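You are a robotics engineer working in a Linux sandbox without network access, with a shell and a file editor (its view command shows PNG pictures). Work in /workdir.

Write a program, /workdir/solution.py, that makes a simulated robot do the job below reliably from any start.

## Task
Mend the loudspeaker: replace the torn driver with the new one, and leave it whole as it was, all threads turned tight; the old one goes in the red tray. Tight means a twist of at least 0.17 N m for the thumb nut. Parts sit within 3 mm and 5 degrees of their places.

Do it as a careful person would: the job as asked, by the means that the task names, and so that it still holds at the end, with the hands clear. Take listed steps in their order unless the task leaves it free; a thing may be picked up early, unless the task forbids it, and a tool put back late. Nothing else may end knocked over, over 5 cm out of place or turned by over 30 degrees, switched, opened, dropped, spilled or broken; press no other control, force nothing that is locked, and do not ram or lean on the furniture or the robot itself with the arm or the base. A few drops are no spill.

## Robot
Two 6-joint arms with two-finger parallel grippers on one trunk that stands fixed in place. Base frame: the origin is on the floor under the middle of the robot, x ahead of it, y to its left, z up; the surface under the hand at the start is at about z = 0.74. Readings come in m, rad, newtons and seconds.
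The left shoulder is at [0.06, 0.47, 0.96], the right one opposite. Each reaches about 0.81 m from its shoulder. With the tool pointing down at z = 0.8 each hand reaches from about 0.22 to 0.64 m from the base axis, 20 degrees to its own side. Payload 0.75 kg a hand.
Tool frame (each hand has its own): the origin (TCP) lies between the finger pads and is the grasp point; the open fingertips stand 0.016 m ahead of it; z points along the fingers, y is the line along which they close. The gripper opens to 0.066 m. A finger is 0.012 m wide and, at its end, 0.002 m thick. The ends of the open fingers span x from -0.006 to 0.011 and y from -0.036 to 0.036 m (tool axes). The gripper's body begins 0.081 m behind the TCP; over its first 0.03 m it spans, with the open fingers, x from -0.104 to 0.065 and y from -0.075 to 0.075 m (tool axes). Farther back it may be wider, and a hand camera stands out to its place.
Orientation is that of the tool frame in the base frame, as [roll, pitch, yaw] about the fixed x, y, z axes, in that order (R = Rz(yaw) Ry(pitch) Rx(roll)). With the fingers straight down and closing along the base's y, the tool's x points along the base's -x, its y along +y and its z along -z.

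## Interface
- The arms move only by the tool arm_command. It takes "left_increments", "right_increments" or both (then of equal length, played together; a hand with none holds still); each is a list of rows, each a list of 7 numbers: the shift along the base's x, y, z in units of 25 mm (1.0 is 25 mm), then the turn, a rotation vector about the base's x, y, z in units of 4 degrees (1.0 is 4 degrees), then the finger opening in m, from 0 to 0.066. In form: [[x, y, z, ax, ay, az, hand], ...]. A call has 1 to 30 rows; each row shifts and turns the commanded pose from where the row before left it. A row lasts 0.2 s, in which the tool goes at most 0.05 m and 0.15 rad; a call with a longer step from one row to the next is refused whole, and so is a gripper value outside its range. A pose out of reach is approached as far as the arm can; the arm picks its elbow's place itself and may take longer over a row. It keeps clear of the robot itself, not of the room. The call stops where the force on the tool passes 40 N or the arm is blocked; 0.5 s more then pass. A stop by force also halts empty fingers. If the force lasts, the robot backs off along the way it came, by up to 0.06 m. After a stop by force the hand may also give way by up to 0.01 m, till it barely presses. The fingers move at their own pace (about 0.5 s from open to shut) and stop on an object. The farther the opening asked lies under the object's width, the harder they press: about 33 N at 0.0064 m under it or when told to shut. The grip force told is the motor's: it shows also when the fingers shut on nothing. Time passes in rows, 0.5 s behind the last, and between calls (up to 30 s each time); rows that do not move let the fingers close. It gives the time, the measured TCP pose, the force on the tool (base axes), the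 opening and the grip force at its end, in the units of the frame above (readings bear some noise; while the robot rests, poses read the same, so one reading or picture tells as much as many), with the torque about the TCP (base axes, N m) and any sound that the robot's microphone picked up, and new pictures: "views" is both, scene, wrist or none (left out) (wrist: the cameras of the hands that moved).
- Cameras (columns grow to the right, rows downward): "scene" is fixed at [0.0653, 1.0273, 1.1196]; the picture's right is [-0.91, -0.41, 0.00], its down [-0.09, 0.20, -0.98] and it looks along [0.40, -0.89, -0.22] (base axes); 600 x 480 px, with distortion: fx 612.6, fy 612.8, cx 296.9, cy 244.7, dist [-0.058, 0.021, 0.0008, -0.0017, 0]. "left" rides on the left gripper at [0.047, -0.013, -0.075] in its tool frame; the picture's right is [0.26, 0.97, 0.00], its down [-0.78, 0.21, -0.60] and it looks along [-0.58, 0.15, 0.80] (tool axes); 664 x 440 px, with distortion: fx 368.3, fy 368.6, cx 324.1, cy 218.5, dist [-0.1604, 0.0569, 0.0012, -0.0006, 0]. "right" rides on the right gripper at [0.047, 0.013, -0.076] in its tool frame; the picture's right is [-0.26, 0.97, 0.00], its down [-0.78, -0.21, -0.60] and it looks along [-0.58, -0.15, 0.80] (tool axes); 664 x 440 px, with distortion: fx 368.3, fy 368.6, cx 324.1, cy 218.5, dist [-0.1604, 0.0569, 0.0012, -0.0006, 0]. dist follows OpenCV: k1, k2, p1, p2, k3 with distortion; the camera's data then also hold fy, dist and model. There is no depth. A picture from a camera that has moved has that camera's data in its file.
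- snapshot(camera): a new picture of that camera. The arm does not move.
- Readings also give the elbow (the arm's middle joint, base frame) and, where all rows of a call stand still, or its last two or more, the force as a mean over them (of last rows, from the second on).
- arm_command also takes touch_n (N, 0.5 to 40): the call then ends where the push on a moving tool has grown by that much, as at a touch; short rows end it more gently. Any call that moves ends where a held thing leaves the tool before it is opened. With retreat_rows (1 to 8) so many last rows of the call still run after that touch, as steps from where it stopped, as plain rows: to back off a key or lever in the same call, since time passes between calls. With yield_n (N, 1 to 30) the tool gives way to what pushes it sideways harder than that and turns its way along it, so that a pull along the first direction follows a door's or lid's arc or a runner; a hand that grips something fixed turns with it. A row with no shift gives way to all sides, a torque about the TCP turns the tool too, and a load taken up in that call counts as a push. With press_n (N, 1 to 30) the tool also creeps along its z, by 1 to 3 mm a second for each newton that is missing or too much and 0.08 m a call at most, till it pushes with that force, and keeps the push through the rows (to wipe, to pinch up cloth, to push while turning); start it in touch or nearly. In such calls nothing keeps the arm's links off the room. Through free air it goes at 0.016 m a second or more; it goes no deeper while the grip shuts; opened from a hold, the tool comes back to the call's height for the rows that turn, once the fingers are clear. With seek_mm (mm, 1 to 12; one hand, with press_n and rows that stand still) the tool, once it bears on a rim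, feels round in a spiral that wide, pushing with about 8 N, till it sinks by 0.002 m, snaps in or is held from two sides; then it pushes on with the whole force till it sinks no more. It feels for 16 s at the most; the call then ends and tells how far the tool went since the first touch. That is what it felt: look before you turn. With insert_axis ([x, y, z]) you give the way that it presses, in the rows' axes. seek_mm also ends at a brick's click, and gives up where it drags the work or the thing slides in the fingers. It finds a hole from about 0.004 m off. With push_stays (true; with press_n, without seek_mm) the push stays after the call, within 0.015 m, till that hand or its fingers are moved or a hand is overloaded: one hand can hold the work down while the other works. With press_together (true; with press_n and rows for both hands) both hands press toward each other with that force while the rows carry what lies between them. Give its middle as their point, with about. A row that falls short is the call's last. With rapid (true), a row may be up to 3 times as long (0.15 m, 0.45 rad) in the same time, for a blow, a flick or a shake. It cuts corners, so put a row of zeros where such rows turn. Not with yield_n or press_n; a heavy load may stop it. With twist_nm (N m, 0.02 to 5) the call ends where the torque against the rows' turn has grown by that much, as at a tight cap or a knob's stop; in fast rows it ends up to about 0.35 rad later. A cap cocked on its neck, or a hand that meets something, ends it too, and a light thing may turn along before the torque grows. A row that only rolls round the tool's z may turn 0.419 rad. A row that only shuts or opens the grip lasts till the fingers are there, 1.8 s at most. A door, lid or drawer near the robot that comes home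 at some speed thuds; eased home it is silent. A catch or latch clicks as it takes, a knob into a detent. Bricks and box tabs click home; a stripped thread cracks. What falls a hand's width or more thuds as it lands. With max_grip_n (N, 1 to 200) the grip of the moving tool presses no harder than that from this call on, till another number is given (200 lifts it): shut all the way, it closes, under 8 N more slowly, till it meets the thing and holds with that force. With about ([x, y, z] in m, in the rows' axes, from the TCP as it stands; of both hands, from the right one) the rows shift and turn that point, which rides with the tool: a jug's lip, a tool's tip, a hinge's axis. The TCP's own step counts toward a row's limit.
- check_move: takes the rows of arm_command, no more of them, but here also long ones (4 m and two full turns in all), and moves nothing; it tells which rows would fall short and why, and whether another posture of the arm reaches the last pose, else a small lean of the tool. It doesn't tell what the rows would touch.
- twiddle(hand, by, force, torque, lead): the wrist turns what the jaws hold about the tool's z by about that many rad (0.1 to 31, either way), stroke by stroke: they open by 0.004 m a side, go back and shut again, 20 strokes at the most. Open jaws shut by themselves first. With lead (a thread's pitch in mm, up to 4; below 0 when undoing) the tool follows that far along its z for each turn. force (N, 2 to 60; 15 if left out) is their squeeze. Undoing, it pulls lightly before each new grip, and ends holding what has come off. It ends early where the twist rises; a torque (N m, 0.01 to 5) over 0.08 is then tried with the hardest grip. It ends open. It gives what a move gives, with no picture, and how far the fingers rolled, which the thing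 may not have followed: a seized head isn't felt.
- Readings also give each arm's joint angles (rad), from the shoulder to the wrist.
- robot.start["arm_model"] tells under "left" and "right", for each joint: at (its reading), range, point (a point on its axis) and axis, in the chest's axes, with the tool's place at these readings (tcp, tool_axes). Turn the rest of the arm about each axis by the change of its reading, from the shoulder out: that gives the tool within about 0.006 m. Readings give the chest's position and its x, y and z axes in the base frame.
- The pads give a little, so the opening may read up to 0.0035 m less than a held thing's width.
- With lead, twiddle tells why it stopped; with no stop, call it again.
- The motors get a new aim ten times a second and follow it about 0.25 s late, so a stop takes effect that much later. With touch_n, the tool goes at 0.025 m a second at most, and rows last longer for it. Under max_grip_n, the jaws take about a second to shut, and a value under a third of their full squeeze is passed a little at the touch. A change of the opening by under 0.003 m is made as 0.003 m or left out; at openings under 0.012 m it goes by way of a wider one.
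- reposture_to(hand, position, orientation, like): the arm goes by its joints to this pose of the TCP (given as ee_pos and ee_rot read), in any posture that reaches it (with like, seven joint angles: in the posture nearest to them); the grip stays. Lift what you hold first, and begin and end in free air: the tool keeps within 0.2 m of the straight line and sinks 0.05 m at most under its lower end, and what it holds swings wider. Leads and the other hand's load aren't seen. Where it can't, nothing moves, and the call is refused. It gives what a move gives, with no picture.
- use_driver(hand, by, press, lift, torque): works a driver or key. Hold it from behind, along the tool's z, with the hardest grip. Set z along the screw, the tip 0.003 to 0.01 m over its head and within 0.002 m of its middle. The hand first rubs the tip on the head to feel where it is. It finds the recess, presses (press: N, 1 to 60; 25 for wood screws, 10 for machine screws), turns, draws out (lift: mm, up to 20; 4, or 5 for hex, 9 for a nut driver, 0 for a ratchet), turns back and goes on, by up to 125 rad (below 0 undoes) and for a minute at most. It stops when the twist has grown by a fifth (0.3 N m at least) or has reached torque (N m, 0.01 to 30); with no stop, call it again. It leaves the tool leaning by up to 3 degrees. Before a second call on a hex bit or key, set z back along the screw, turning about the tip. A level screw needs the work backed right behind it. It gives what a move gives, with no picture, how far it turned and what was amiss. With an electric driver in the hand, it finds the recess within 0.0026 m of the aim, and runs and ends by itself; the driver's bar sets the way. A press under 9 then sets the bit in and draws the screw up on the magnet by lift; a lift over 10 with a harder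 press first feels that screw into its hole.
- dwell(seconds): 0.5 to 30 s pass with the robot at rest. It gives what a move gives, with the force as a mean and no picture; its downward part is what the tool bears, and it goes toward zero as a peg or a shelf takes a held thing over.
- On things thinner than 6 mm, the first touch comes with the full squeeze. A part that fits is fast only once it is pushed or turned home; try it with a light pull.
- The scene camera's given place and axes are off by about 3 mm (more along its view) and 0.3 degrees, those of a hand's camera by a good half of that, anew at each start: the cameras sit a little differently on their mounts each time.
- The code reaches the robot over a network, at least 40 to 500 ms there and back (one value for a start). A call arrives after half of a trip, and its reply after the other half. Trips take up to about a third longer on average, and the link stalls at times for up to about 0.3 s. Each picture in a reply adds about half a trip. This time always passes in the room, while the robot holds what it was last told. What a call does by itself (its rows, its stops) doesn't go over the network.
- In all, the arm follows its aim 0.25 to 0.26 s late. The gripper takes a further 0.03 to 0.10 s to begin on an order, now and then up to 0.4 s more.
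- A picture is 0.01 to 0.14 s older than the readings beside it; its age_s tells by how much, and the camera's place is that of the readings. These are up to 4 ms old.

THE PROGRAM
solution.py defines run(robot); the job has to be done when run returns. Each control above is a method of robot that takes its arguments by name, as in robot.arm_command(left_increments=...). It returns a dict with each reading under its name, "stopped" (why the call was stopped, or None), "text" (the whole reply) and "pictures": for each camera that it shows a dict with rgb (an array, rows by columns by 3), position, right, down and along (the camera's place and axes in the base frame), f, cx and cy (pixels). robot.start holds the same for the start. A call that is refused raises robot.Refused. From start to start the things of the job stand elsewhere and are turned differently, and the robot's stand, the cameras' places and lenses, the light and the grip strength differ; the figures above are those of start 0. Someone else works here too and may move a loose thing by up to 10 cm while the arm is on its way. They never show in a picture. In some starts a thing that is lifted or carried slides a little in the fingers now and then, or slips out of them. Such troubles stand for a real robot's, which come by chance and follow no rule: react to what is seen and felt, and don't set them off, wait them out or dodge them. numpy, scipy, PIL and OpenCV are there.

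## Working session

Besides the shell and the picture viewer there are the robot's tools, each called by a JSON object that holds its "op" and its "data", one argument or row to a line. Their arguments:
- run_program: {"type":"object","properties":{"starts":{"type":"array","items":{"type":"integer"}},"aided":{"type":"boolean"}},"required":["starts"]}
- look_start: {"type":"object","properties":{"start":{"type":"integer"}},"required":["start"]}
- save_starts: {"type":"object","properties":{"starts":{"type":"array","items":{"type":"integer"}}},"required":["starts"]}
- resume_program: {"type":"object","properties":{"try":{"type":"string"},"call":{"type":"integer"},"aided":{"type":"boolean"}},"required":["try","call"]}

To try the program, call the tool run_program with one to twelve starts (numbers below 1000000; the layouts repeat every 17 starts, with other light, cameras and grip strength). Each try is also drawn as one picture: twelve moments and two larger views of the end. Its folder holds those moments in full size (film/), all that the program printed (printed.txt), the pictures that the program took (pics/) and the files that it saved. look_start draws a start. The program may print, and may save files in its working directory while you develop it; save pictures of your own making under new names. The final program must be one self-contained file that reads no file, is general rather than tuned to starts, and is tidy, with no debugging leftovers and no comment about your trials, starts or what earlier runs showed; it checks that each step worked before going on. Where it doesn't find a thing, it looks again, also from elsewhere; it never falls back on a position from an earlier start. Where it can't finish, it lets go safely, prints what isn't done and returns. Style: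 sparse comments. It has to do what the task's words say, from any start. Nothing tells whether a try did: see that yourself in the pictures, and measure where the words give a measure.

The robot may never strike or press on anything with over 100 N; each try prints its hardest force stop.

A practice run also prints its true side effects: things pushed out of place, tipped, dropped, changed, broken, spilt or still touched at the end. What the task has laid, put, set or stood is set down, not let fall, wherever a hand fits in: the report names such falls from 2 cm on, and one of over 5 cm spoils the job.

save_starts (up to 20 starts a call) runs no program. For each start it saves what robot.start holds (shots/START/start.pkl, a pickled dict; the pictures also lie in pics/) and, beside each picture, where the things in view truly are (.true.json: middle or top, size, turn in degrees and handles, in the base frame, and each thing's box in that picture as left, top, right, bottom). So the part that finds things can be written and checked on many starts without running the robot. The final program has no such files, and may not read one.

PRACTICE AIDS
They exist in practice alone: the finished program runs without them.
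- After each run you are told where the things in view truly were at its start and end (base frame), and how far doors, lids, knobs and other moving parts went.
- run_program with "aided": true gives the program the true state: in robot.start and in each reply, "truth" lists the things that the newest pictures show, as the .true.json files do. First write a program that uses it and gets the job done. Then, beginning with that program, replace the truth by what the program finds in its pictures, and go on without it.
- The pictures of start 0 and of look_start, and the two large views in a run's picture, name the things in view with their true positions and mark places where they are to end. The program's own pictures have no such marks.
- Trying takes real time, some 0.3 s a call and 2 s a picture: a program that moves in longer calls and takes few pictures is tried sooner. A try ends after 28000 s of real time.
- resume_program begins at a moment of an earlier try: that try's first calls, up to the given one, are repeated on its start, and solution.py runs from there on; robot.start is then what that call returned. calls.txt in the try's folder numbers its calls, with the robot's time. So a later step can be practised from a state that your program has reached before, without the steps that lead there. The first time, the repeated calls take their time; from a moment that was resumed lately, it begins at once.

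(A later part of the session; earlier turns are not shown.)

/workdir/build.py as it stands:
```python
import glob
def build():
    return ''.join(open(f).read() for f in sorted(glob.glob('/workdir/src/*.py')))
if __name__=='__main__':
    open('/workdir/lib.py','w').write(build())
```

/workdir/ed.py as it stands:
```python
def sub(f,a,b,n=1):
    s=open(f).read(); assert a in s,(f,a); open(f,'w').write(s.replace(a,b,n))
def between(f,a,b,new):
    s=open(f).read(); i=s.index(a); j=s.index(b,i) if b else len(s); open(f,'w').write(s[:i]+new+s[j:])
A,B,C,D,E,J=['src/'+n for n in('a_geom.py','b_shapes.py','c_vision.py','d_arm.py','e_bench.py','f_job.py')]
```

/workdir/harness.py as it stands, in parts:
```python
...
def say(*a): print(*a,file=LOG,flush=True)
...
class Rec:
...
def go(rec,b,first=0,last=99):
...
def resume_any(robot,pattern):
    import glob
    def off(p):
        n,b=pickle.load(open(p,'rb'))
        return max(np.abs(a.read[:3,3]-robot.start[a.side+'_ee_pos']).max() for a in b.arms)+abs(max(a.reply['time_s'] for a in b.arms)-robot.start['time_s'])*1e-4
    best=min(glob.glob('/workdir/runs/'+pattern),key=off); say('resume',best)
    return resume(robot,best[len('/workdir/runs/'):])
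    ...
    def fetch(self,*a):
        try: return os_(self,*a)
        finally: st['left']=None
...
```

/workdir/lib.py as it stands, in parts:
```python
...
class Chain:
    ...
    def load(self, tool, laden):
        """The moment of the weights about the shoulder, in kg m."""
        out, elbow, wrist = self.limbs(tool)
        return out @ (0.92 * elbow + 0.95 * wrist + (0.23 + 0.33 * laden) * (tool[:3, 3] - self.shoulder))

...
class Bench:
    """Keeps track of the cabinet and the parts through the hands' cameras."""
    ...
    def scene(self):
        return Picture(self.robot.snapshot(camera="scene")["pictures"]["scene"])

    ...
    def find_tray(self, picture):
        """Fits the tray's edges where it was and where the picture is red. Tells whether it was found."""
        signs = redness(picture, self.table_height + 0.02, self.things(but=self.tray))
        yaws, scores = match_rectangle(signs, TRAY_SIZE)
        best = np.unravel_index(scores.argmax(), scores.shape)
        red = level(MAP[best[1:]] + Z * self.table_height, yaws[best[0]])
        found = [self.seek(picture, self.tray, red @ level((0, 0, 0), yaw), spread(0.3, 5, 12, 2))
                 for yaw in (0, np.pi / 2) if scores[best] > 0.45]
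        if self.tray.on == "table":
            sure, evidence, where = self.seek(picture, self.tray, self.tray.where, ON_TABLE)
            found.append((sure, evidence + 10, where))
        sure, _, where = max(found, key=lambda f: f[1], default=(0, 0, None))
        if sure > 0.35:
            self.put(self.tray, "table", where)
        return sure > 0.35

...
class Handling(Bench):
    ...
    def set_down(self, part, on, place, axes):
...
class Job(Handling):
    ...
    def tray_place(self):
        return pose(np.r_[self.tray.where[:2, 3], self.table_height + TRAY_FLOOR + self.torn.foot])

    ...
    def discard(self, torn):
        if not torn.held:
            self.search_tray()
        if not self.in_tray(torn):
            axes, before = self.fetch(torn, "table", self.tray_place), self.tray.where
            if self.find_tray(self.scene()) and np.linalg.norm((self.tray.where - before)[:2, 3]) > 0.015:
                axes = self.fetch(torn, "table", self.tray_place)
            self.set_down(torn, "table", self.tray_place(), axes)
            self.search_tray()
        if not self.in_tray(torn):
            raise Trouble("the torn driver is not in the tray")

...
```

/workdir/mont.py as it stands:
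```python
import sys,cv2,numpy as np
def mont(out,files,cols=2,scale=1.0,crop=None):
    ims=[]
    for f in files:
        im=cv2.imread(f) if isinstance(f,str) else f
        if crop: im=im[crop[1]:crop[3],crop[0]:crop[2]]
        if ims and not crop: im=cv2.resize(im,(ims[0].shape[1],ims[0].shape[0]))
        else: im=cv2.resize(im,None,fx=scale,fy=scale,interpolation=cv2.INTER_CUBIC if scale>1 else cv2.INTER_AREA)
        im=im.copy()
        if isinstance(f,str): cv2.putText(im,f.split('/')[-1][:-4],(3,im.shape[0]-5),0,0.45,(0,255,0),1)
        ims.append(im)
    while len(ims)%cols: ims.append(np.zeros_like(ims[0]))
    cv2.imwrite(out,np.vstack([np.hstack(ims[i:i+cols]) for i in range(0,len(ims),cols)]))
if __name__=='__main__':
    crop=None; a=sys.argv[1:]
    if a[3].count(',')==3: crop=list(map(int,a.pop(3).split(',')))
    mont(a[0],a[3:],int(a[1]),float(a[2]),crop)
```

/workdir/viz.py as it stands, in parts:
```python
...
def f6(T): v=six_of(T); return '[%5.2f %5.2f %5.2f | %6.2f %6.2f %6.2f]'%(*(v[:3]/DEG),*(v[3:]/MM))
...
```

```bash
cd /workdir; cat > e2.py <<'EOF'
from ed import *
sub(E,'scores[best] > 0.45]','scores[best] > 0.7]')
sub(J,'''            axes, before = self.fetch(torn, "table", self.tray_place), self.tray.where
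            if self.find_tray(self.scene()) and np.linalg.norm((self.tray.where - before)[:2, 3]) > 0.015:
                axes = self.fetch(torn, "table", self.tray_place)
            self.set_down(torn, "table", self.tray_place(), axes)
''','''            axes, place = self.fetch(torn, "table", self.tray_place), self.tray_place()
            if self.find_tray(self.scene()) and np.linalg.norm(self.tray_place() - place) > 0.035:
                axes, place = self.fetch(torn, "table", self.tray_place), self.tray_place()
            self.set_down(torn, "table", place, axes)
''')
EOF
python3 e2.py; python3 build.py; cat v/sol_rec.py; grep -a "CHECKPOINT 6" runs/053_start{59,63,61}/log.txt | cut -c1-70
cat > solution.py <<'E'
import sys; sys.path.insert(0,'/workdir')
from harness import *
def run(robot):
    rec,b=resume_any(robot,'053_start*/ck_6.pkl')
    old=lib.Bench.find_tray
    def ft(self,p):
        r=old(self,p); say('    find_tray',r,f6(self.tray.where)); return r
    lib.Bench.find_tray=ft
    go(rec,b,7,8)
E
```

```text
import sys; sys.path.insert(0,'/workdir')
from harness import *
def run(robot):
    lib.ATTEMPTS=3
    rec,b=resume_any(robot,'04[3-9]_start*/ck_drop*.pkl')
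    part=next(p for p in b.parts if p.held); b.put(part,'lost',b.place_of(part))
    idx=[i for i,s in enumerate(b.steps()) if s[2] is part]
    first=idx[-1] if b.torn.on=='table' else idx[0]
    lib.Job.stand_clear=lambda s: None
    go(rec,b,first,first)
runs/053_start59/log.txt:=== CHECKPOINT 6 at call 270, wall 1353 {'rep
runs/053_start63/log.txt:=== CHECKPOINT 6 at call 194, wall 940 {'repo
runs/053_start61/log.txt:=== CHECKPOINT 6 at call 183, wall 910 {'repo
```

{"op": "resume_program", "data": {
  "try": "053_start63",
  "call": 194,
  "aided": true
}}

```text
start 63: the program ran to its end; ended at 500 s after 33 calls; force stops 0; side effects: none; picture: runs/055_start63/film.png
truly, at the start (base frame, m): new driver middle [0.389, -0.266, 0.774], turned -72.0 degrees; spacer sleeve middle [0.41, 0.067, 0.865], turned -90.0 degrees; spacer sleeve middle [0.41, -0.067, 0.865], turned -90.0 degrees; speaker guard middle [0.41, 0.0, 0.885], turned -90.0 degrees; thumb nut middle [0.41, 0.067, 0.888], turned -90.0 degrees; thumb nut middle [0.41, -0.067, 0.888], turned -90.0 degrees; torn driver middle [0.41, 0.0, 0.836], turned -90.0 degrees; red tray top [0.389, 0.312, 0.745], turned -110.0 degrees; loudspeaker cabinet middle [0.41, 0.0, 0.816], turned -90.0 degrees; red tray middle [0.389, 0.312, 0.754], turned -110.0 degrees
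truly, at the end (base frame, m): new driver middle [0.389, -0.266, 0.774], turned -72.0 degrees; spacer sleeve middle [0.35, 0.037, 0.861], turned -108.0 degrees; spacer sleeve middle [0.345, -0.018, 0.861], turned -98.0 degrees; speaker guard middle [0.373, -0.479, 0.749], turned -150.0 degrees; thumb nut middle [0.368, 0.075, 0.857], turned 117.0 degrees; thumb nut middle [0.359, -0.059, 0.857], turned 142.0 degrees; torn driver middle [0.39, 0.315, 0.779], turned -44.0 degrees; red tray top [0.389, 0.312, 0.745], turned -110.0 degrees; red tray middle [0.389, 0.312, 0.754], turned -110.0 degrees; loudspeaker leaflet middle [0.648, 0.446, 0.873], turned -85.0 degrees; amplifier chassis middle [0.37, 0.505, 0.624], turned -90.0 degrees
DONE
```

```bash
cd /workdir; grep -a "find_tray\|seek\|look #\|=====\|TRUTH\|PRINT" runs/055_start63/log.txt | cut -c1-150; P=runs/055_start63/pics; ls $P | grep png | tr '\n' ' '; python3 mont.py v/m.png 2 1.0 $(ls $P/*left.png | sed -n '2p;$p')
```

```text
===== 7 hand_over torn driver
     TRUTH new driver [0.389, -0.266, 0.774] -72.0 0
     TRUTH torn driver [0.416, 0.004, 0.836] -94.0 0
     TRUTH loudspeaker cabinet [0.416, 0.005, 0.816] -94.0 0
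     TRUTH red tray [0.389, 0.312, 0.754] -110.0 0
     TRUTH fittings tray [0.375, -0.1, 0.578] -90.0 0
     TRUTH valve tray [0.375, 0.195, 0.579] -90.0 0
===== 8 discard torn driver
  look #197 l 1.7s cab 0.00/0 jump [ 0.00  0.00  0.00 |  -0.00   0.00   0.00] rt:0.53/456
    seek #197 red tray 0.51 73 [-0.49 -0.19 69.97 | 391.12 315.76 736.02] tilt 0 moved [-0.48  0.13 -2.03 |  -0.48   3.93  -4.19]
    seek #197 red tray 0.52 82 [-0.76 -0.32 69.91 | 391.18 315.75 735.87] tilt 1 moved [-0.06  0.00 -0.01 |   0.01  -0.01  -0.06]
    find_tray True [-0.76 -0.32 69.91 | 391.18 315.75 735.87]
  look #200 l 1.7s cab 0.76/300 jump [ 0.02 -0.03  0.01 |  -0.77   0.19   0.21] td:0.73/653
  look #210 l 1.8s cab 0.59/147 jump [-0.00  0.08  0.17 |   0.18   0.18  -0.06] td:0.60/890 
  look #213 l 2.3s cab 0.00/0 jump [ 0.00 -0.00  0.00 |   0.00   0.00   0.00] td:0.59/890 rt:0.20/8 
    seek #214 red tray 0.51 38 [ 0.06 -0.05 -109.38 | 394.30 302.66 735.93] tilt 0 moved [ 0.07  0.02 -1.38 | -16.45   9.69  -4.39]
    seek #214 red tray 0.50 34 [-0.55 -0.09 69.73 | 395.00 302.72 735.31] tilt 1 moved [ 0.29  0.06 -0.18 | -10.92  -8.06  -0.70]
    find_tray True [-0.55 -0.09 69.73 | 395.00 302.72 735.31]
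  look #222 l 2.1s cab 0.00/0 jump [-0.00  0.00  0.00 |  -0.00  -0.00  -0.00] td:0.71/841 rt:0.57/240
  look #225 l 1.7s cab 0.77/1 jump [-0.00 -0.00 -0.00 |  -0.00  -0.00   0.00] td:0.75/690 rt:0.56/399
    seek #225 red tray 0.53 69 [-0.39 -0.14 70.02 | 391.58 315.67 735.74] tilt 0 moved [-0.37  0.10 -1.98 |  -0.42   3.46  -4.59]
    seek #225 red tray 0.55 84 [ 0.81  0.25 69.91 | 391.02 315.80 734.20] tilt 1 moved [ 0.32  0.20 -0.06 |   1.79  -0.23  -4.06]
    find_tray True [ 0.81  0.25 69.91 | 391.02 315.80 734.20]
     TRUTH new driver [0.389, -0.266, 0.774] -72.0 0
     TRUTH torn driver [0.39, 0.315, 0.779] -44.0 0
     TRUTH red tray [0.389, 0.312, 0.754] -110.0 0
     TRUTH loudspeaker cabinet [0.416, 0.005, 0.816] -94.0 0
     TRUTH valve tray [0.375, 0.195, 0.579] -90.0 0
PRINT DONE
229_right.png 232_left.png 236_left.png 246_left.png 250_left.png 251_scene.png 259_left.png 262_left.png 
```

View /workdir/v/m.png

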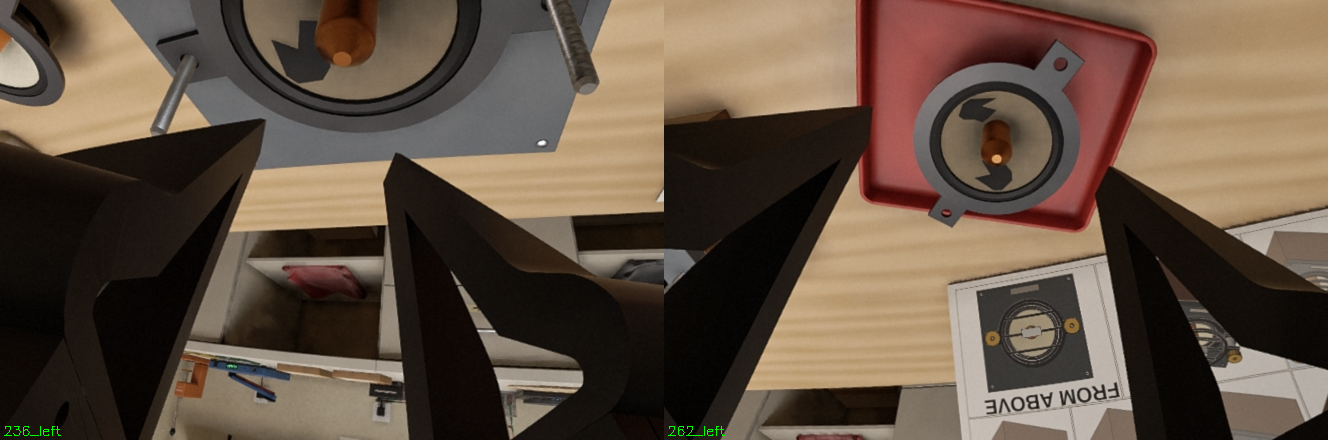

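```bash
cd /workdir; cp lib.py solution.py; cp lib.py v/final_056.py; awk 'length>120' solution.py; for s in 74 81; do ls runs/054_start$s/pics | grep png | sed 's/.png//; s/_right/r/; s/_left/l/; s/_scene/S/' | tr '\n' ' '; echo; done; cat > t63.py <<'E'
import sys,glob,json
d=sys.argv[1]
for f in sorted(glob.glob(d+'/pics/*.json')):
    j=json.load(open(f)); print(f.split('/')[-1][:-5].replace('_right','r').replace('_left','l'),'%.0f,%.0f,%.0f'%tuple(100*v for v in j['position']),end=' | ')
E
python3 t63.py runs/054_start74
```

```text
000l 000r 000S 006r 007r 012l 015l 017l 021l 024l 027l 030l 033l 036l 039l 042l 045l 048l 051l 054l 058l 061l 065l 067l 072l 075l 080l 088l 090l 097l 101r 103r 106r 110r 113r 115r 118r 120r 123r 125r 129r 131r 135r 137r 139r 142r 146r 154r 156r 164r 166r 169r 179r 181r 191r 196l 205l 207l 213l 217r 227r 229r 234r 235S 239l 249l 254l 255S 263l 265S 267l 271r 273r 275r 278r 280r 282r 288r 292r 298r 307r 314r 316r 322r 325r 329r 334r 339r 343l 350l 353l 359l 367l 373l 376r 378r 385r 388r 393r 401r 410r 412r 420r 422r 426r 431r 439r 441r 444r 446r 448r 450r 452r 454r 457r 460r 463r 477r 491r 497l 503l 505l 510l 516l 520l 522l 525l 529l 531l 533l 536l 540l 543l 545l 548l 551l 555l 557l 559l 564l 572l 584l 599l 603r 604r 608l 610l 612l 614l 624l 
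000l 000r 000S 005r 006r 012l 014l 016l 022l 025l 028l 031l 034l 037l 040l 043l 046l 049l 053l 056l 059l 063l 069l 071l 078l 083r 085r 087r 092r 094r 097r 099r 102r 104r 108r 110r 113r 115r 118r 121r 124r 128r 134r 137r 142r 144r 148r 155r 157r 162r 165r 170l 179l 182l 187l 191r 202r 204r 210r 211S 215l 226l 230l 231S 238l 240S 243r 245r 250r 255r 259r 267r 269r 273r 281r 289r 291r 299r 301r 306r 317r 326r 330l 339l 341l 344l 348l 355l 359r 361r 369r 372r 378r 388r 397r 399r 406r 408r 413r 418r 423r 425r 427r 430r 432r 435r 437r 439r 442r 445r 447r 460r 477r 482l 488l 490l 495l 499l 507l 509l 511l 514l 516l 518l 521l 523l 525l 537l 550l 565l 
000l 30,68,113 | 000r 25,-73,116 | 000_scene -8,-110,113 | 006r 38,-10,104 | 007r 38,-10,104 | 012l 40,7,102 | 015l 40,6,99 | 017l 41,5,97 | 021l 43,7,97 | 024l 43,7,97 | 027l 43,7,97 | 030l 43,7,97 | 033l 43,7,97 | 036l 43,7,97 | 039l 43,7,97 | 042l 43,7,97 | 045l 43,7,97 | 048l 43,7,97 | 051l 43,7,97 | 054l 43,7,97 | 058l 43,7,97 | 061l 43,7,97 | 065l 43,7,97 | 067l 43,7,97 | 072l 43,7,97 | 075l 43,7,97 | 080l 41,6,99 | 088l 41,6,99 | 090l 36,6,99 | 097l 36,6,99 | 101r 40,-15,103 | 103r 42,-14,100 | 106r 42,-13,98 | 110r 42,-9,98 | 113r 42,-9,98 | 115r 42,-9,98 | 118r 42,-9,98 | 120r 42,-9,98 | 123r 42,-9,98 | 125r 42,-9,98 | 129r 42,-9,98 | 131r 42,-9,98 | 135r 42,-9,98 | 137r 42,-9,98 | 139r 42,-9,98 | 142r 42,-9,98 | 146r 42,-13,100 | 154r 42,-13,100 | 156r 37,-13,100 | 164r 37,-13,101 | 166r 30,-47,109 | 169r 41,-3,100 | 179r 41,-3,99 | 181r 40,-47,99 | 191r 40,-47,87 | 196l 42,6,99 | 205l 41,6,99 | 207l 35,3,99 | 213l 35,3,99 | 217r 42,-13,101 | 227r 42,-13,101 | 229r 35,-9,101 | 234r 36,-9,101 | 235_scene -8,-110,113 | 239l 38,-1,94 | 249l 38,-1,94 | 254l 39,34,99 | 255_scene -8,-110,113 | 263l 39,34,87 | 265_scene -8,-110,113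 | 267l 39,33,95 | 271r 40,-9,100 | 273r 37,-11,102 | 275r 28,-12,102 | 278r 36,-25,102 | 280r 38,-38,102 | 282r 38,-38,89 | 288r 38,-38,102 | 292r 40,-8,98 | 298r 40,-8,96 | 307r 40,-8,96 | 314r 40,-8,98 | 316r 36,-10,101 | 322r 36,-10,101 | 325r 43,-13,101 | 329r 42,-13,100 | 334r 42,-13,99 | 339r 42,-13,101 | 343l 34,1,99 | 350l 34,1,99 | 353l 41,6,99 | 359l 41,6,98 | 367l 41,5,97 | 373l 41,6,99 | 376r 40,-47,99 | 378r 40,-47,86 | 385r 40,-46,99 | 388r 40,-3,99 | 393r 40,-3,99 | 401r 41,-3,98 | 410r 41,-3,99 | 412r 37,-13,100 | 420r 37,-13,100 | 422r 42,-14,100 | 426r 42,-13,99 | 431r 42,-13,98 | 439r 46,-16,98 | 441r 46,-16,98 | 444r 46,-16,98 | 446r 46,-16,98 | 448r 46,-16,98 | 450r 46,-16,98 | 452r 46,-16,98 | 454r 46,-16,98 | 457r 46,-16,98 | 460r 45,-16,98 | 463r 44,-15,98 | 477r 43,-8,98 | 491r 42,-13,98 | 497l 36,6,99 | 503l 36,6,99 | 505l 41,6,99 | 510l 41,6,98 | 516l 41,5,97 | 520l 41,3,97 | 522l 41,3,97 | 525l 41,4,96 | 529l 41,3,97 | 531l 41,4,97 | 533l 41,4,97 | 536l 41,4,97 | 540l 41,4,97 | 543l 41,4,97 | 545l 41,4,97 | 548l 41,4,97 | 551l 41,4,97 | 555l 41,4,97 | 557l 41,4,97 | 559l 41,4,96 | 564l 41,4,97 | 572l 44,8,97 | 584l 44,8,96 | 599l 46,9,100 | 603r 37,-11,102 | 604r 37,-11,102 | 608l 39,7,99 | 610l 41,7,101 | 612l 42,6,99 | 614l 42,6,97 | 624l 43,6,97 | 
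```

```bash
cd /workdir; P=runs/054_start74/pics; python3 mont.py v/m.png 3 0.72 $P/572_left.png $P/584_left.png $P/599_left.png $P/604_right.png $P/614_left.png $P/624_left.png; tail -45 runs/054_start74/calls.txt | paste -d'|' - - - - -; P=runs/054_start81/pics; python3 mont.py v/m2.png 3 0.72 $P/245_right.png $P/250_right.png $P/255_right.png $P/259_right.png $P/267_right.png $P/269_right.png
```

```text
534 1009.8 s arm_command|535 1011.3 s arm_command|536 1011.4 s snapshot|537 1013.7 s arm_command|538 1014.6 s arm_command
539 1015.5 s arm_command|540 1016.4 s arm_command|541 1017.8 s arm_command|542 1018.7 s arm_command|543 1019.7 s arm_command
544 1020.6 s arm_command|545 1021.4 s arm_command|546 1022.3 s arm_command|547 1023.8 s arm_command|548 1025.3 s arm_command
549 1026.8 s arm_command|550 1026.9 s snapshot|551 1029.6 s reposture_to|552 1030.4 s reposture_to|553 1033.7 s arm_command
554 1033.8 s snapshot|555 1040.8 s snapshot|556 1043.5 s reposture_to|557 1044.3 s reposture_to|558 1047.8 s arm_command
559 1047.9 s snapshot|560 1049.7 s arm_command|561 1049.8 s snapshot|562 1051.3 s arm_command|563 1051.5 s snapshot
564 1053.5 s arm_command|565 1053.6 s snapshot|566 1055.1 s arm_command|567 1056.6 s arm_command|568 1057.4 s arm_command
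569 1058.3 s arm_command|570 1059.1 s arm_command|571 1060.0 s arm_command|572 1060.8 s arm_command|573 1061.7 s arm_command
574 1063.1 s arm_command|575 1063.2 s snapshot|576 1065.2 s arm_command|577 1067.7 s reposture_to|578 1068.5 s reposture_to
```

View /workdir/v/m.png

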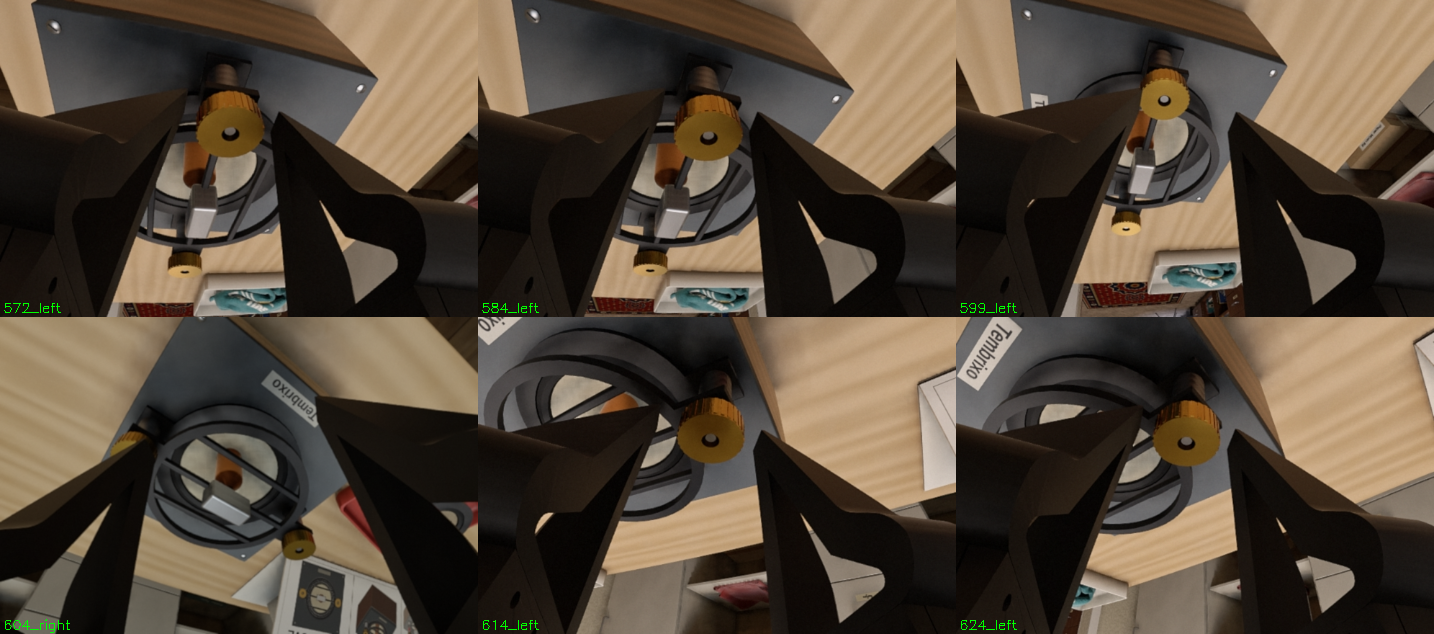

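View /workdir/v/m2.png

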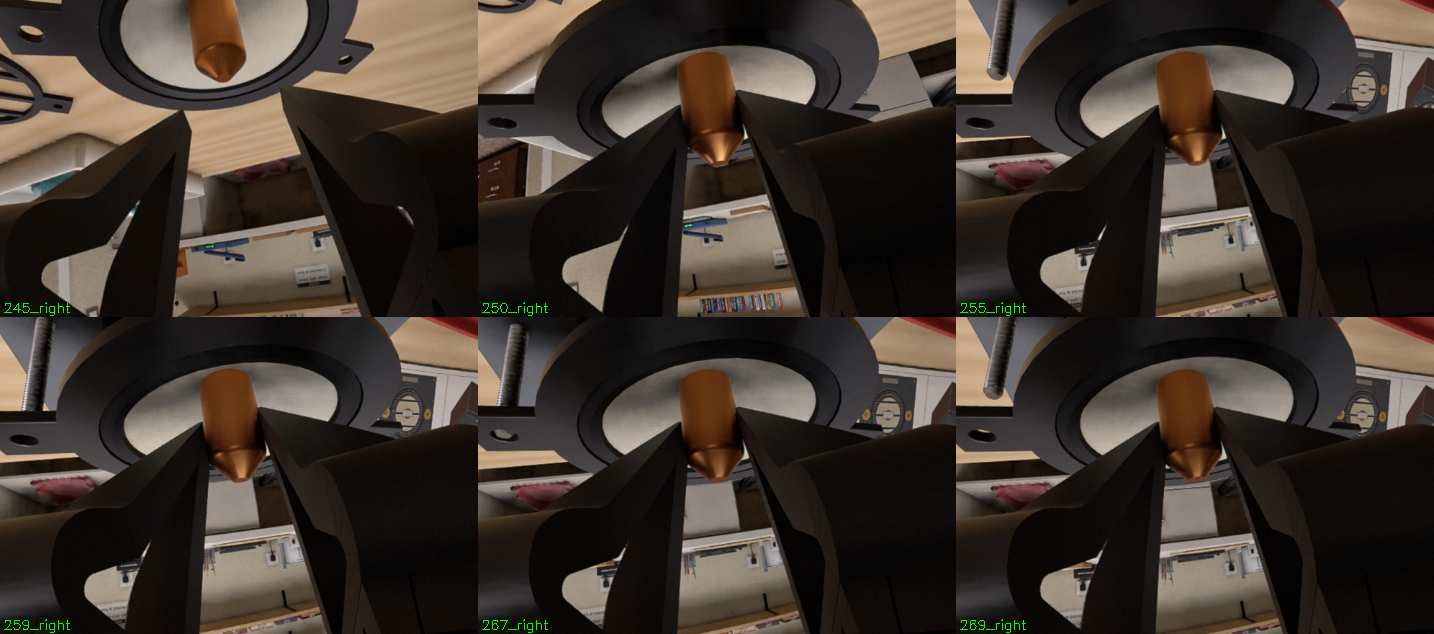

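```bash
cd /workdir; python3 t63.py runs/054_start81; echo; grep -n "reposture" runs/054_start81/calls.txt | cut -d' ' -f1 | cut -d: -f1 | tr '\n' ' '
```

```text
000l 32,18,110 | 000r 26,-15,116 | 000_scene -20,-49,155 | 005r 33,-7,104 | 006r 33,-7,104 | 012l 36,11,102 | 014l 37,10,100 | 016l 37,9,98 | 022l 42,12,98 | 025l 42,12,98 | 028l 42,12,98 | 031l 42,12,98 | 034l 42,12,98 | 037l 42,12,98 | 040l 42,12,98 | 043l 42,12,98 | 046l 42,12,98 | 049l 42,12,98 | 053l 42,12,98 | 056l 42,12,98 | 059l 42,12,98 | 063l 38,10,100 | 069l 38,10,100 | 071l 33,10,100 | 078l 33,10,101 | 083r 35,-10,102 | 085r 37,-9,100 | 087r 37,-9,98 | 092r 36,-4,97 | 094r 36,-4,98 | 097r 36,-4,97 | 099r 36,-4,97 | 102r 36,-4,97 | 104r 36,-4,98 | 108r 36,-4,97 | 110r 36,-4,97 | 113r 36,-4,98 | 115r 36,-4,98 | 118r 36,-4,98 | 121r 36,-4,97 | 124r 36,-4,97 | 128r 37,-9,100 | 134r 37,-9,100 | 137r 32,-9,100 | 142r 32,-9,100 | 144r 25,-44,109 | 148r 35,3,99 | 155r 35,3,99 | 157r 36,-40,99 | 162r 36,-40,99 | 165r 27,-44,102 | 170l 38,9,101 | 179l 38,9,101 | 182l 31,6,101 | 187l 31,6,101 | 191r 37,-9,100 | 202r 37,-9,101 | 204r 31,-4,101 | 210r 31,-4,101 | 211_scene -20,-49,155 | 215l 34,4,96 | 226l 34,4,97 | 230l 35,36,101 | 231_scene -20,-49,155 | 238l 35,36,89 | 240_scene -20,-49,155 | 243r 31,-24,100 | 245r 31,-24,87 | 250r 31,-25,100 | 255r 33,-2,95 | 259r 33,-1,94 | 267r 33,-1,94 | 269r 33,-1,95 | 273r 33,-1,94 | 281r 33,-1,93 | 289r 33,-1,96 | 291r 31,-4,100 | 299r 31,-4,101 | 301r 37,-9,101 | 306r 37,-8,100 | 317r 37,-8,99 | 326r 37,-9,101 | 330l 33,8,101 | 339l 33,8,101 | 341l 39,10,100 | 344l 39,9,100 | 348l 39,9,99 | 355l 38,10,101 | 359r 36,-40,99 | 361r 36,-40,85 | 369r 36,-40,99 | 372r 34,3,98 | 378r 35,3,97 | 388r 35,3,97 | 397r 35,3,98 | 399r 32,-9,100 | 406r 32,-8,100 | 408r 37,-9,100 |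 413r 37,-9,99 | 418r 37,-9,98 | 423r 41,-11,98 | 425r 41,-11,98 | 427r 41,-10,98 | 430r 41,-10,98 | 432r 41,-10,98 | 435r 41,-11,98 | 437r 41,-11,98 | 439r 41,-11,98 | 442r 41,-11,98 | 445r 39,-10,98 | 447r 39,-10,98 | 460r 37,-3,97 | 477r 36,-6,98 | 482l 33,9,100 | 488l 33,9,100 | 490l 38,10,100 | 495l 39,9,99 | 499l 39,9,98 | 507l 38,5,98 | 509l 38,5,98 | 511l 38,5,98 | 514l 38,5,98 | 516l 38,5,97 | 518l 38,5,98 | 521l 38,5,98 | 523l 38,5,98 | 525l 38,5,98 | 537l 44,11,98 | 550l 43,12,98 | 565l 39,10,98 | 
1 2 6 7 60 61 116 132 135 136 155 156 178 179 206 216 289 290 317 330 434 435 519 520 
```

{"op": "run_program", "data": {
  "starts": [83,84,85,86,87,88,89,90,91,92,93,97]
}}

```text
start 83: the program ran to its end; ended at 675 s after 381 calls; force stops 0; side effects: none; picture: runs/056_start83/film.png
truly, at the start (base frame, m): new driver middle [0.425, -0.195, 0.774], turned -17.0 degrees; spacer sleeve middle [0.46, 0.117, 0.865], turned -90.0 degrees; spacer sleeve middle [0.46, -0.017, 0.865], turned -90.0 degrees; speaker guard middle [0.46, 0.05, 0.885], turned -90.0 degrees; thumb nut middle [0.46, 0.117, 0.888], turned -90.0 degrees; thumb nut middle [0.46, -0.017, 0.888], turned -90.0 degrees; torn driver middle [0.46, 0.05, 0.836], turned -90.0 degrees; red tray top [0.409, 0.359, 0.745], turned -76.0 degrees; loudspeaker cabinet middle [0.46, 0.05, 0.816], turned -90.0 degrees; red tray middle [0.409, 0.359, 0.754], turned -76.0 degrees
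truly, at the end (base frame, m): new driver middle [0.431, -0.193, 0.774], turned -96.0 degrees; spacer sleeve middle [0.393, 0.084, 0.861], turned -91.0 degrees; speaker guard middle [0.467, 0.581, 0.749], turned -75.0 degrees; torn driver middle [0.41, 0.36, 0.779], turned -120.0 degrees; red tray top [0.409, 0.359, 0.745], turned -76.0 degrees; red tray middle [0.409, 0.359, 0.754], turned -76.0 degrees
Trying again, as the new driver would not go over the studs
Trying again, as the new driver cannot be brought to its place
Trying again, as the new driver cannot be brought to its place
Trying again, as the new driver cannot be brought to its place
Trying again, as the new driver cannot be brought to its place
Trying again, as the new driver cannot be brought to its place
Trying again, as the new driver cannot be brought to its place
Stopped, as the new driver cannot be brought to its place. Not done: put on the new driver, put on the right sleeve, put on the left sleeve, put on the guard, screw on the right nut, screw on the left nut.

start 84: the program ran to its end; ended at 1036 s after 549 calls; force stops 0; side effects: none; picture: runs/056_start84/film.png
truly, at the start (base frame, m): new driver middle [0.436, -0.112, 0.774], turned -38.0 degrees; spacer sleeve middle [0.46, 0.167, 0.865], turned -90.0 degrees; spacer sleeve middle [0.46, 0.033, 0.865], turned -90.0 degrees; speaker guard middle [0.46, 0.1, 0.885], turned -90.0 degrees; thumb nut middle [0.46, 0.167, 0.888], turned -90.0 degrees; thumb nut middle [0.46, 0.033, 0.888], turned -90.0 degrees; torn driver middle [0.46, 0.1, 0.836], turned -90.0 degrees; red tray top [0.422, 0.39, 0.745], turned -72.0 degrees; loudspeaker cabinet middle [0.46, 0.1, 0.816], turned -90.0 degrees;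 red tray middle [0.422, 0.39, 0.754], turned -72.0 degrees; loudspeaker leaflet middle [0.69, 0.51, 0.873], turned -84.0 degrees
truly, at the end (base frame, m): new driver middle [0.47, 0.093, 0.836], turned -91.0 degrees; spacer sleeve middle [0.471, 0.16, 0.865], turned -90.0 degrees; spacer sleeve middle [0.467, 0.026, 0.865], turned -119.0 degrees; speaker guard middle [0.469, 0.092, 0.885], turned -91.0 degrees; thumb nut middle [0.471, 0.16, 0.888], turned 112.0 degrees; thumb nut middle [0.468, 0.026, 0.888], turned -74.0 degrees; torn driver middle [0.423, 0.39, 0.779], turned -74.0 degrees; red tray middle [0.422, 0.39, 0.754], turned -72.0 degrees; loudspeaker cabinet middle [0.469, 0.093, 0.816], turned -91.0 degrees
truly, parts that move: beech bench leaf turns from 0 (shut) to 90 (open) degrees: -0 at the start, -0 to -0 on the way, -0 at the end
Trying again, as the left arm fell short: stopped in row 7 (left hand): the held thing left the tool; the commanded pose is now the measured one
The loudspeaker is mended and the torn driver is in the red tray.

start 85: the program ran to its end; ended at 987 s after 576 calls; force stops 0; side effects: none; picture: runs/056_start85/film.png
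truly, at the start (base frame, m): new driver middle [0.364, -0.266, 0.774], turned -99.0 degrees; spacer sleeve middle [0.41, 0.067, 0.865], turned -90.0 degrees; spacer sleeve middle [0.41, -0.067, 0.865], turned -90.0 degrees; speaker guard middle [0.41, 0.0, 0.885], turned -90.0 degrees; thumb nut middle [0.41, 0.067, 0.888], turned -90.0 degrees; thumb nut middle [0.41, -0.067, 0.888], turned -90.0 degrees; torn driver middle [0.41, 0.0, 0.836], turned -90.0 degrees; red tray top [0.394, 0.32, 0.745], turned -109.0 degrees; loudspeaker cabinet middle [0.41, 0.0, 0.816], turned -90.0 degrees; red tray middle [0.394, 0.32, 0.754], turned -109.0 degrees
truly, at the end (base frame, m): new driver middle [0.421, 0.0, 0.836], turned -91.0 degrees; spacer sleeve middle [0.423, 0.067, 0.865], turned -95.0 degrees; speaker guard middle [0.423, 0.0, 0.885], turned -91.0 degrees; thumb nut middle [0.423, 0.068, 0.888], turned 107.0 degrees; torn driver middle [0.395, 0.32, 0.779], turned -45.0 degrees; red tray middle [0.394, 0.32, 0.754], turned -109.0 degrees; loudspeaker leaflet middle [0.637, 0.402, 0.873], turned -90.0 degrees
Trying again, as the right arm fell short: stopped in row 1 (right hand): the held thing left the tool; the commanded pose is now the measured one
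The loudspeaker is mended and the torn driver is in the red tray.

start 86: the program ran to its end; ended at 1145 s after 582 calls; force stops 0; side effects: none; picture: runs/056_start86/film.png
truly, at the start (base frame, m): new driver middle [0.433, -0.28, 0.774], turned -102.0 degrees; spacer sleeve middle [0.46, 0.017, 0.865], turned -90.0 degrees; speaker guard middle [0.46, -0.05, 0.885], turned -90.0 degrees; thumb nut middle [0.46, 0.017, 0.888], turned -90.0 degrees; torn driver middle [0.46, -0.05, 0.836], turned -90.0 degrees; red tray top [0.409, 0.248, 0.745], turned -99.0 degrees; loudspeaker cabinet middle [0.46, -0.05, 0.816], turned -90.0 degrees; red tray middle [0.409, 0.248, 0.754], turned -99.0 degrees
truly, at the end (base frame, m): new driver middle [0.466, -0.042, 0.836], turned -96.0 degrees; spacer sleeve middle [0.474, 0.025, 0.865], turned -118.0 degrees; spacer sleeve middle [0.46, -0.109, 0.865], turned -84.0 degrees; speaker guard middle [0.466, -0.043, 0.885], turned -96.0 degrees; thumb nut middle [0.474, 0.025, 0.888], turned 105.0 degrees; thumb nut middle [0.46, -0.108, 0.888], turned 87.0 degrees; torn driver middle [0.411, 0.248, 0.779], turned -60.0 degrees; red tray middle [0.409, 0.248, 0.754], turned -99.0 degrees
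Trying again, as the right arm fell short: stopped in row 6 (right hand): the held thing left the tool; the commanded pose is now the measured one
The loudspeaker is mended and the torn driver is in the red tray.

start 87: the program ran to its end; ended at 841 s after 499 calls; force stops 0; side effects: none; picture: runs/056_start87/film.png
truly, at the start (base frame, m): new driver middle [0.422, -0.264, 0.774], turned 80.0 degrees; spacer sleeve middle [0.41, 0.067, 0.865], turned -90.0 degrees; spacer sleeve middle [0.41, -0.067, 0.865], turned -90.0 degrees; speaker guard middle [0.41, 0.0, 0.885], turned -90.0 degrees; thumb nut middle [0.41, 0.067, 0.888], turned -90.0 degrees; thumb nut middle [0.41, -0.067, 0.888], turned -90.0 degrees; torn driver middle [0.41, 0.0, 0.836], turned -90.0 degrees; red tray top [0.361, 0.296, 0.745], turned -100.0 degrees; loudspeaker cabinet middle [0.41, 0.0, 0.816], turned -90.0 degrees; red tray middle [0.361, 0.296, 0.754], turned -100.0 degrees
truly, at the end (base frame, m): new driver middle [0.414, 0.001, 0.836], turned 88.0 degrees; spacer sleeve middle [0.416, 0.069, 0.865], turned -91.0 degrees; spacer sleeve middle [0.412, -0.066, 0.865], turned -90.0 degrees; speaker guard middle [0.415, 0.002, 0.885], turned -91.0 degrees; thumb nut middle [0.416, 0.069, 0.888], turned 27.0 degrees; thumb nut middle [0.412, -0.065, 0.888], turned 35.0 degrees; torn driver middle [0.363, 0.295, 0.779], turned -46.0 degrees; red tray middle [0.362, 0.296, 0.754], turned -100.0 degrees; loudspeaker leaflet middle [0.646, 0.395, 0.873], turned -89.0 degrees
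The loudspeaker is mended and the torn driver is in the red tray.

start 88: the program ran to its end; ended at 1204 s after 591 calls; force stops 0; side effects: none; picture: runs/056_start88/film.png
truly, at the start (base frame, m): new driver middle [0.486, -0.301, 0.774], turned 96.0 degrees; spacer sleeve middle [0.46, 0.017, 0.865], turned -90.0 degrees; spacer sleeve middle [0.46, -0.117, 0.865], turned -90.0 degrees; speaker guard middle [0.46, -0.05, 0.885], turned -90.0 degrees; thumb nut middle [0.46, 0.017, 0.888], turned -90.0 degrees; thumb nut middle [0.46, -0.117, 0.888], turned -90.0 degrees; torn driver middle [0.46, -0.05, 0.836], turned -90.0 degrees; red tray top [0.399, 0.231, 0.745], turned -94.0 degrees; loudspeaker cabinet middle [0.46, -0.05, 0.816], turned -90.0 degrees; red tray middle [0.399, 0.231, 0.754], turned -94.0 degrees
truly, at the end (base frame, m): new driver middle [0.465, -0.048, 0.836], turned 88.0 degrees; spacer sleeve middle [0.467, 0.019, 0.865], turned -74.0 degrees; spacer sleeve middle [0.462, -0.115, 0.865], turned -92.0 degrees; speaker guard middle [0.465, -0.048, 0.885], turned -92.0 degrees; thumb nut middle [0.468, 0.019, 0.888], turned -150.0 degrees; thumb nut middle [0.462, -0.115, 0.888], turned 61.0 degrees; torn driver middle [0.4, 0.232, 0.779], turned -120.0 degrees; red tray middle [0.399, 0.231, 0.754], turned -94.0 degrees
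The loudspeaker is mended and the torn driver is in the red tray.

start 89: the program ran to its end; ended at 960 s after 547 calls; force stops 0; side effects: none; picture: runs/056_start89/film.png
truly, at the start (base frame, m): new driver middle [0.392, -0.318, 0.774], turned 91.0 degrees; spacer sleeve middle [0.41, 0.017, 0.865], turned -90.0 degrees; spacer sleeve middle [0.41, -0.117, 0.865], turned -90.0 degrees; speaker guard middle [0.41, -0.05, 0.885], turned -90.0 degrees; thumb nut middle [0.41, 0.017, 0.888], turned -90.0 degrees; thumb nut middle [0.41, -0.117, 0.888], turned -90.0 degrees; torn driver middle [0.41, -0.05, 0.836], turned -90.0 degrees; red tray top [0.357, 0.248, 0.745], turned -91.0 degrees; loudspeaker cabinet middle [0.41, -0.05, 0.816], turned -90.0 degrees; red tray middle [0.357, 0.248, 0.754], turned -91.0 degrees
truly, at the end (base frame, m): new driver middle [0.42, -0.05, 0.836], turned 85.0 degrees; spacer sleeve middle [0.425, 0.018, 0.865], turned -93.0 degrees; spacer sleeve middle [0.414, -0.116, 0.865], turned -120.0 degrees; speaker guard middle [0.419, -0.05, 0.885], turned -94.0 degrees; thumb nut middle [0.425, 0.018, 0.888], turned -99.0 degrees; torn driver middle [0.361, 0.251, 0.779], turned -58.0 degrees; red tray middle [0.358, 0.248, 0.754], turned -91.0 degrees; loudspeaker cabinet middle [0.42, -0.049, 0.816], turned -95.0 degrees; loudspeaker leaflet middle [0.671, 0.359, 0.873], turned -88.0 degrees
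Trying again, as the right nut cannot be brought to its place
Trying again, as the right nut cannot be brought to its place
The loudspeaker is mended and the torn driver is in the red tray.

start 90: the program ran to its end; ended at 959 s after 541 calls; force stops 0; side effects: none; picture: runs/056_start90/film.png
truly, at the start (base frame, m): new driver middle [0.397, -0.36, 0.774], turned -41.0 degrees; spacer sleeve middle [0.41, 0.017, 0.865], turned -90.0 degrees; spacer sleeve middle [0.41, -0.117, 0.865], turned -90.0 degrees; speaker guard middle [0.41, -0.05, 0.885], turned -90.0 degrees; thumb nut middle [0.41, 0.017, 0.888], turned -90.0 degrees; thumb nut middle [0.41, -0.117, 0.888], turned -90.0 degrees; torn driver middle [0.41, -0.05, 0.836], turned -90.0 degrees; red tray top [0.376, 0.216, 0.745], turned -79.0 degrees; red tray middle [0.376, 0.216, 0.754], turned -79.0 degrees; loudspeaker cabinet middle [0.41, -0.05, 0.816], turned -90.0 degrees; loudspeaker leaflet middle [0.636, 0.334, 0.873], turned -83.0 degrees
truly, at the end (base frame, m): new driver middle [0.415, -0.05, 0.836], turned -93.0 degrees; spacer sleeve middle [0.417, 0.016, 0.865], turned -107.0 degrees; spacer sleeve middle [0.412, -0.118, 0.865], turned -118.0 degrees; speaker guard middle [0.415, -0.051, 0.885], turned -93.0 degrees; thumb nut middle [0.417, 0.016, 0.888], turned -44.0 degrees; thumb nut middle [0.412, -0.118, 0.888], turned -135.0 degrees; torn driver middle [0.38, 0.216, 0.779], turned -135.0 degrees; red tray middle [0.376, 0.216, 0.754], turned -79.0 degrees; loudspeaker leaflet middle [0.636, 0.334, 0.873], turned -83.0 degrees; loudspeaker cabinet middle [0.415, -0.051, 0.816], turned -93.0 degrees
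The loudspeaker is mended and the torn driver is in the red tray.

start 91: the program ran to its end; ended at 1048 s after 565 calls; force stops 0; side effects: none; picture: runs/056_start91/film.png
truly, at the start (base frame, m): new driver middle [0.438, -0.335, 0.774], turned 97.0 degrees; spacer sleeve middle [0.46, 0.017, 0.865], turned -90.0 degrees; spacer sleeve middle [0.46, -0.117, 0.865], turned -90.0 degrees; speaker guard middle [0.46, -0.05, 0.885], turned -90.0 degrees; thumb nut middle [0.46, 0.017, 0.888], turned -90.0 degrees; thumb nut middle [0.46, -0.117, 0.888], turned -90.0 degrees; torn driver middle [0.46, -0.05, 0.836], turned -90.0 degrees; red tray top [0.444, 0.258, 0.745], turned -105.0 degrees; loudspeaker cabinet middle [0.46, -0.05, 0.816], turned -90.0 degrees; red tray middle [0.444, 0.258, 0.754], turned -105.0 degrees
truly, at the end (base frame, m): new driver middle [0.464, -0.046, 0.836], turned 87.0 degrees; spacer sleeve middle [0.468, 0.022, 0.865], turned -78.0 degrees; spacer sleeve middle [0.461, -0.112, 0.865], turned -90.0 degrees; speaker guard middle [0.464, -0.045, 0.885], turned -93.0 degrees; thumb nut middle [0.468, 0.022, 0.888], turned -108.0 degrees; thumb nut middle [0.461, -0.112, 0.888], turned 42.0 degrees; torn driver middle [0.446, 0.261, 0.779], turned -60.0 degrees; red tray top [0.445, 0.257, 0.745], turned -105.0 degrees; red tray middle [0.445, 0.257, 0.754], turned -105.0 degrees
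The loudspeaker is mended and the torn driver is in the red tray.

start 92: the program ran to its end; ended at 916 s after 542 calls; force stops 0; side effects: none; picture: runs/056_start92/film.png
truly, at the start (base frame, m): new driver middle [0.403, -0.27, 0.774], turned 21.0 degrees; spacer sleeve middle [0.41, 0.067, 0.865], turned -90.0 degrees; spacer sleeve middle [0.41, -0.067, 0.865], turned -90.0 degrees; speaker guard middle [0.41, 0.0, 0.885], turned -90.0 degrees; thumb nut middle [0.41, 0.067, 0.888], turned -90.0 degrees; thumb nut middle [0.41, -0.067, 0.888], turned -90.0 degrees; torn driver middle [0.41, 0.0, 0.836], turned -90.0 degrees; red tray top [0.366, 0.314, 0.745], turned -104.0 degrees; loudspeaker cabinet middle [0.41, 0.0, 0.816], turned -90.0 degrees; red tray middle [0.366, 0.314, 0.754], turned -104.0 degrees
truly, at the end (base frame, m): new driver middle [0.421, 0.002, 0.836], turned 88.0 degrees; spacer sleeve middle [0.423, 0.07, 0.865], turned -93.0 degrees; spacer sleeve middle [0.418, -0.065, 0.865], turned -97.0 degrees; speaker guard middle [0.421, 0.002, 0.885], turned -92.0 degrees; thumb nut middle [0.423, 0.07, 0.888], turned 107.0 degrees; thumb nut middle [0.418, -0.064, 0.888], turned 95.0 degrees; torn driver middle [0.367, 0.315, 0.779], turned -46.0 degrees; red tray top [0.367, 0.314, 0.745], turned -104.0 degrees; red tray middle [0.367, 0.314, 0.754], turned -104.0 degrees; loudspeaker leaflet middle [0.658, 0.432, 0.873], turned -96.0 degrees
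The loudspeaker is mended and the torn driver is in the red tray.

start 93: the program ran to its end; ended at 1356 s after 612 calls; force stops 0; side effects: none; picture: runs/056_start93/film.png
truly, at the start (base frame, m): new driver middle [0.511, -0.33, 0.774], turned -94.0 degrees; spacer sleeve middle [0.51, -0.167, 0.865], turned -90.0 degrees; speaker guard middle [0.51, -0.1, 0.885], turned -90.0 degrees; thumb nut middle [0.51, -0.033, 0.888], turned -90.0 degrees; thumb nut middle [0.51, -0.167, 0.888], turned -90.0 degrees; torn driver middle [0.51, -0.1, 0.836], turned -90.0 degrees; red tray top [0.471, 0.215, 0.745], turned -73.0 degrees; red tray middle [0.471, 0.215, 0.754], turned -73.0 degrees; loudspeaker cabinet middle [0.51, -0.1, 0.816], turned -90.0 degrees
truly, at the end (base frame, m): new driver middle [0.514, -0.089, 0.836], turned -86.0 degrees; spacer sleeve middle [0.518, -0.156, 0.865], turned -81.0 degrees; speaker guard middle [0.514, -0.089, 0.885], turned -85.0 degrees; thumb nut middle [0.508, -0.023, 0.888], turned 96.0 degrees; thumb nut middle [0.518, -0.156, 0.888], turned -80.0 degrees; torn driver middle [0.471, 0.217, 0.779], turned -76.0 degrees; red tray top [0.471, 0.215, 0.745], turned -73.0 degrees; red tray middle [0.471, 0.215, 0.754], turned -73.0 degrees
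truly, parts that move: beech bench leaf turns from 0 (shut) to 90 (open) degrees: -0 at the start, -0 to -0 on the way, -0 at the end
The loudspeaker is mended and the torn driver is in the red tray.

start 97: the program ran to its end; ended at 899 s after 516 calls; force stops 0; side effects: none; picture: runs/056_start97/film.png
truly, at the start (base frame, m): new driver middle [0.389, -0.266, 0.774], turned -72.0 degrees; spacer sleeve middle [0.41, 0.067, 0.865], turned -90.0 degrees; spacer sleeve middle [0.41, -0.067, 0.865], turned -90.0 degrees; speaker guard middle [0.41, 0.0, 0.885], turned -90.0 degrees; thumb nut middle [0.41, 0.067, 0.888], turned -90.0 degrees; thumb nut middle [0.41, -0.067, 0.888], turned -90.0 degrees; torn driver middle [0.41, 0.0, 0.836], turned -90.0 degrees; red tray top [0.389, 0.311, 0.745], turned -110.0 degrees; loudspeaker cabinet middle [0.41, 0.0, 0.816], turned -90.0 degrees; red tray middle [0.389, 0.311, 0.754], turned -110.0 degrees
truly, at the end (base frame, m): new driver middle [0.415, 0.002, 0.836], turned -95.0 degrees; spacer sleeve middle [0.42, 0.069, 0.865], turned -114.0 degrees; spacer sleeve middle [0.41, -0.065, 0.865], turned -114.0 degrees; speaker guard middle [0.415, 0.003, 0.885], turned -95.0 degrees; thumb nut middle [0.421, 0.069, 0.888], turned 110.0 degrees; thumb nut middle [0.41, -0.065, 0.888], turned 124.0 degrees; torn driver middle [0.39, 0.315, 0.779], turned -46.0 degrees; red tray top [0.389, 0.311, 0.745], turned -110.0 degrees; red tray middle [0.389, 0.311, 0.754], turned -110.0 degrees; loudspeaker leaflet middle [0.648, 0.446, 0.873], turned -85.0 degrees
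The loudspeaker is mended and the torn driver is in the red tray.
```

```bash
cd /workdir; python3 t63.py runs/056_start83 | tr '|' '\n' | awk '$1+0>225' | tr '\n' '|'; echo;  python3 t63.py runs/056_start89 | tr '|' '\n' | awk '($1+0>125 && $1+0<185)||($1+0>400 && $1+0<470)' | tr '\n' '|'
```

```text
 227r 34,-2,99 | 234r 35,-2,100 | 238l 29,37,102 | 241l 39,8,97 | 250l 39,8,97 | 254l 36,42,101 | 255_scene 4,96,143 | 262l 36,42,89 | 265l 30,36,102 | 271r 43,-29,99 | 273r 43,-29,86 | 280r 43,-29,99 | 284r 38,2,94 | 289r 38,2,93 | 300r 38,2,93 | 305r 38,2,94 | 309r 37,2,93 | 316r 38,2,92 | 321r 38,2,94 | 324r 38,2,93 | 334r 38,2,92 | 338r 38,2,91 | 342r 38,2,93 | 346r 37,2,92 | 352r 37,2,91 | 355r 38,2,90 | 360r 38,2,91 | 363r 37,2,90 | 374r 38,3,89 | 376r 37,3,91 | 380r 37,3,89 | 388r 37,3,89 | 391r 38,3,91 | 392r 38,3,91 | 396r 34,4,95 | 398r 34,4,95 | 400r 34,4,95 | 402r 34,4,95 | 404r 34,4,96 | 406r 34,4,95 | 408r 34,4,95 | 411r 34,-21,95 | 420r 34,-21,83 |
 126r 36,-9,98 | 130r 36,-9,98 | 133r 37,-9,98 | 138r 37,-13,100 | 144r 37,-13,100 | 145r 37,-13,100 | 146r 37,-13,100 | 148r 31,-10,99 | 157r 31,-10,100 | 159r 26,-47,108 | 163r 36,-3,100 | 172r 37,-2,100 | 174r 34,-50,100 | 183r 34,-49,88 | 402r 32,-13,100 | 404r 37,-13,100 | 407r 37,-13,99 | 415r 37,-13,98 | 422r 41,-16,98 | 425r 41,-16,98 | 427r 41,-15,98 | 429r 41,-15,98 | 432r 41,-16,98 | 434r 41,-16,98 | 436r 41,-15,98 | 438r 41,-16,98 | 441r 41,-16,98 | 445r 38,-14,98 | 448r 39,-15,98 | 461r 37,-8,97 |
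```

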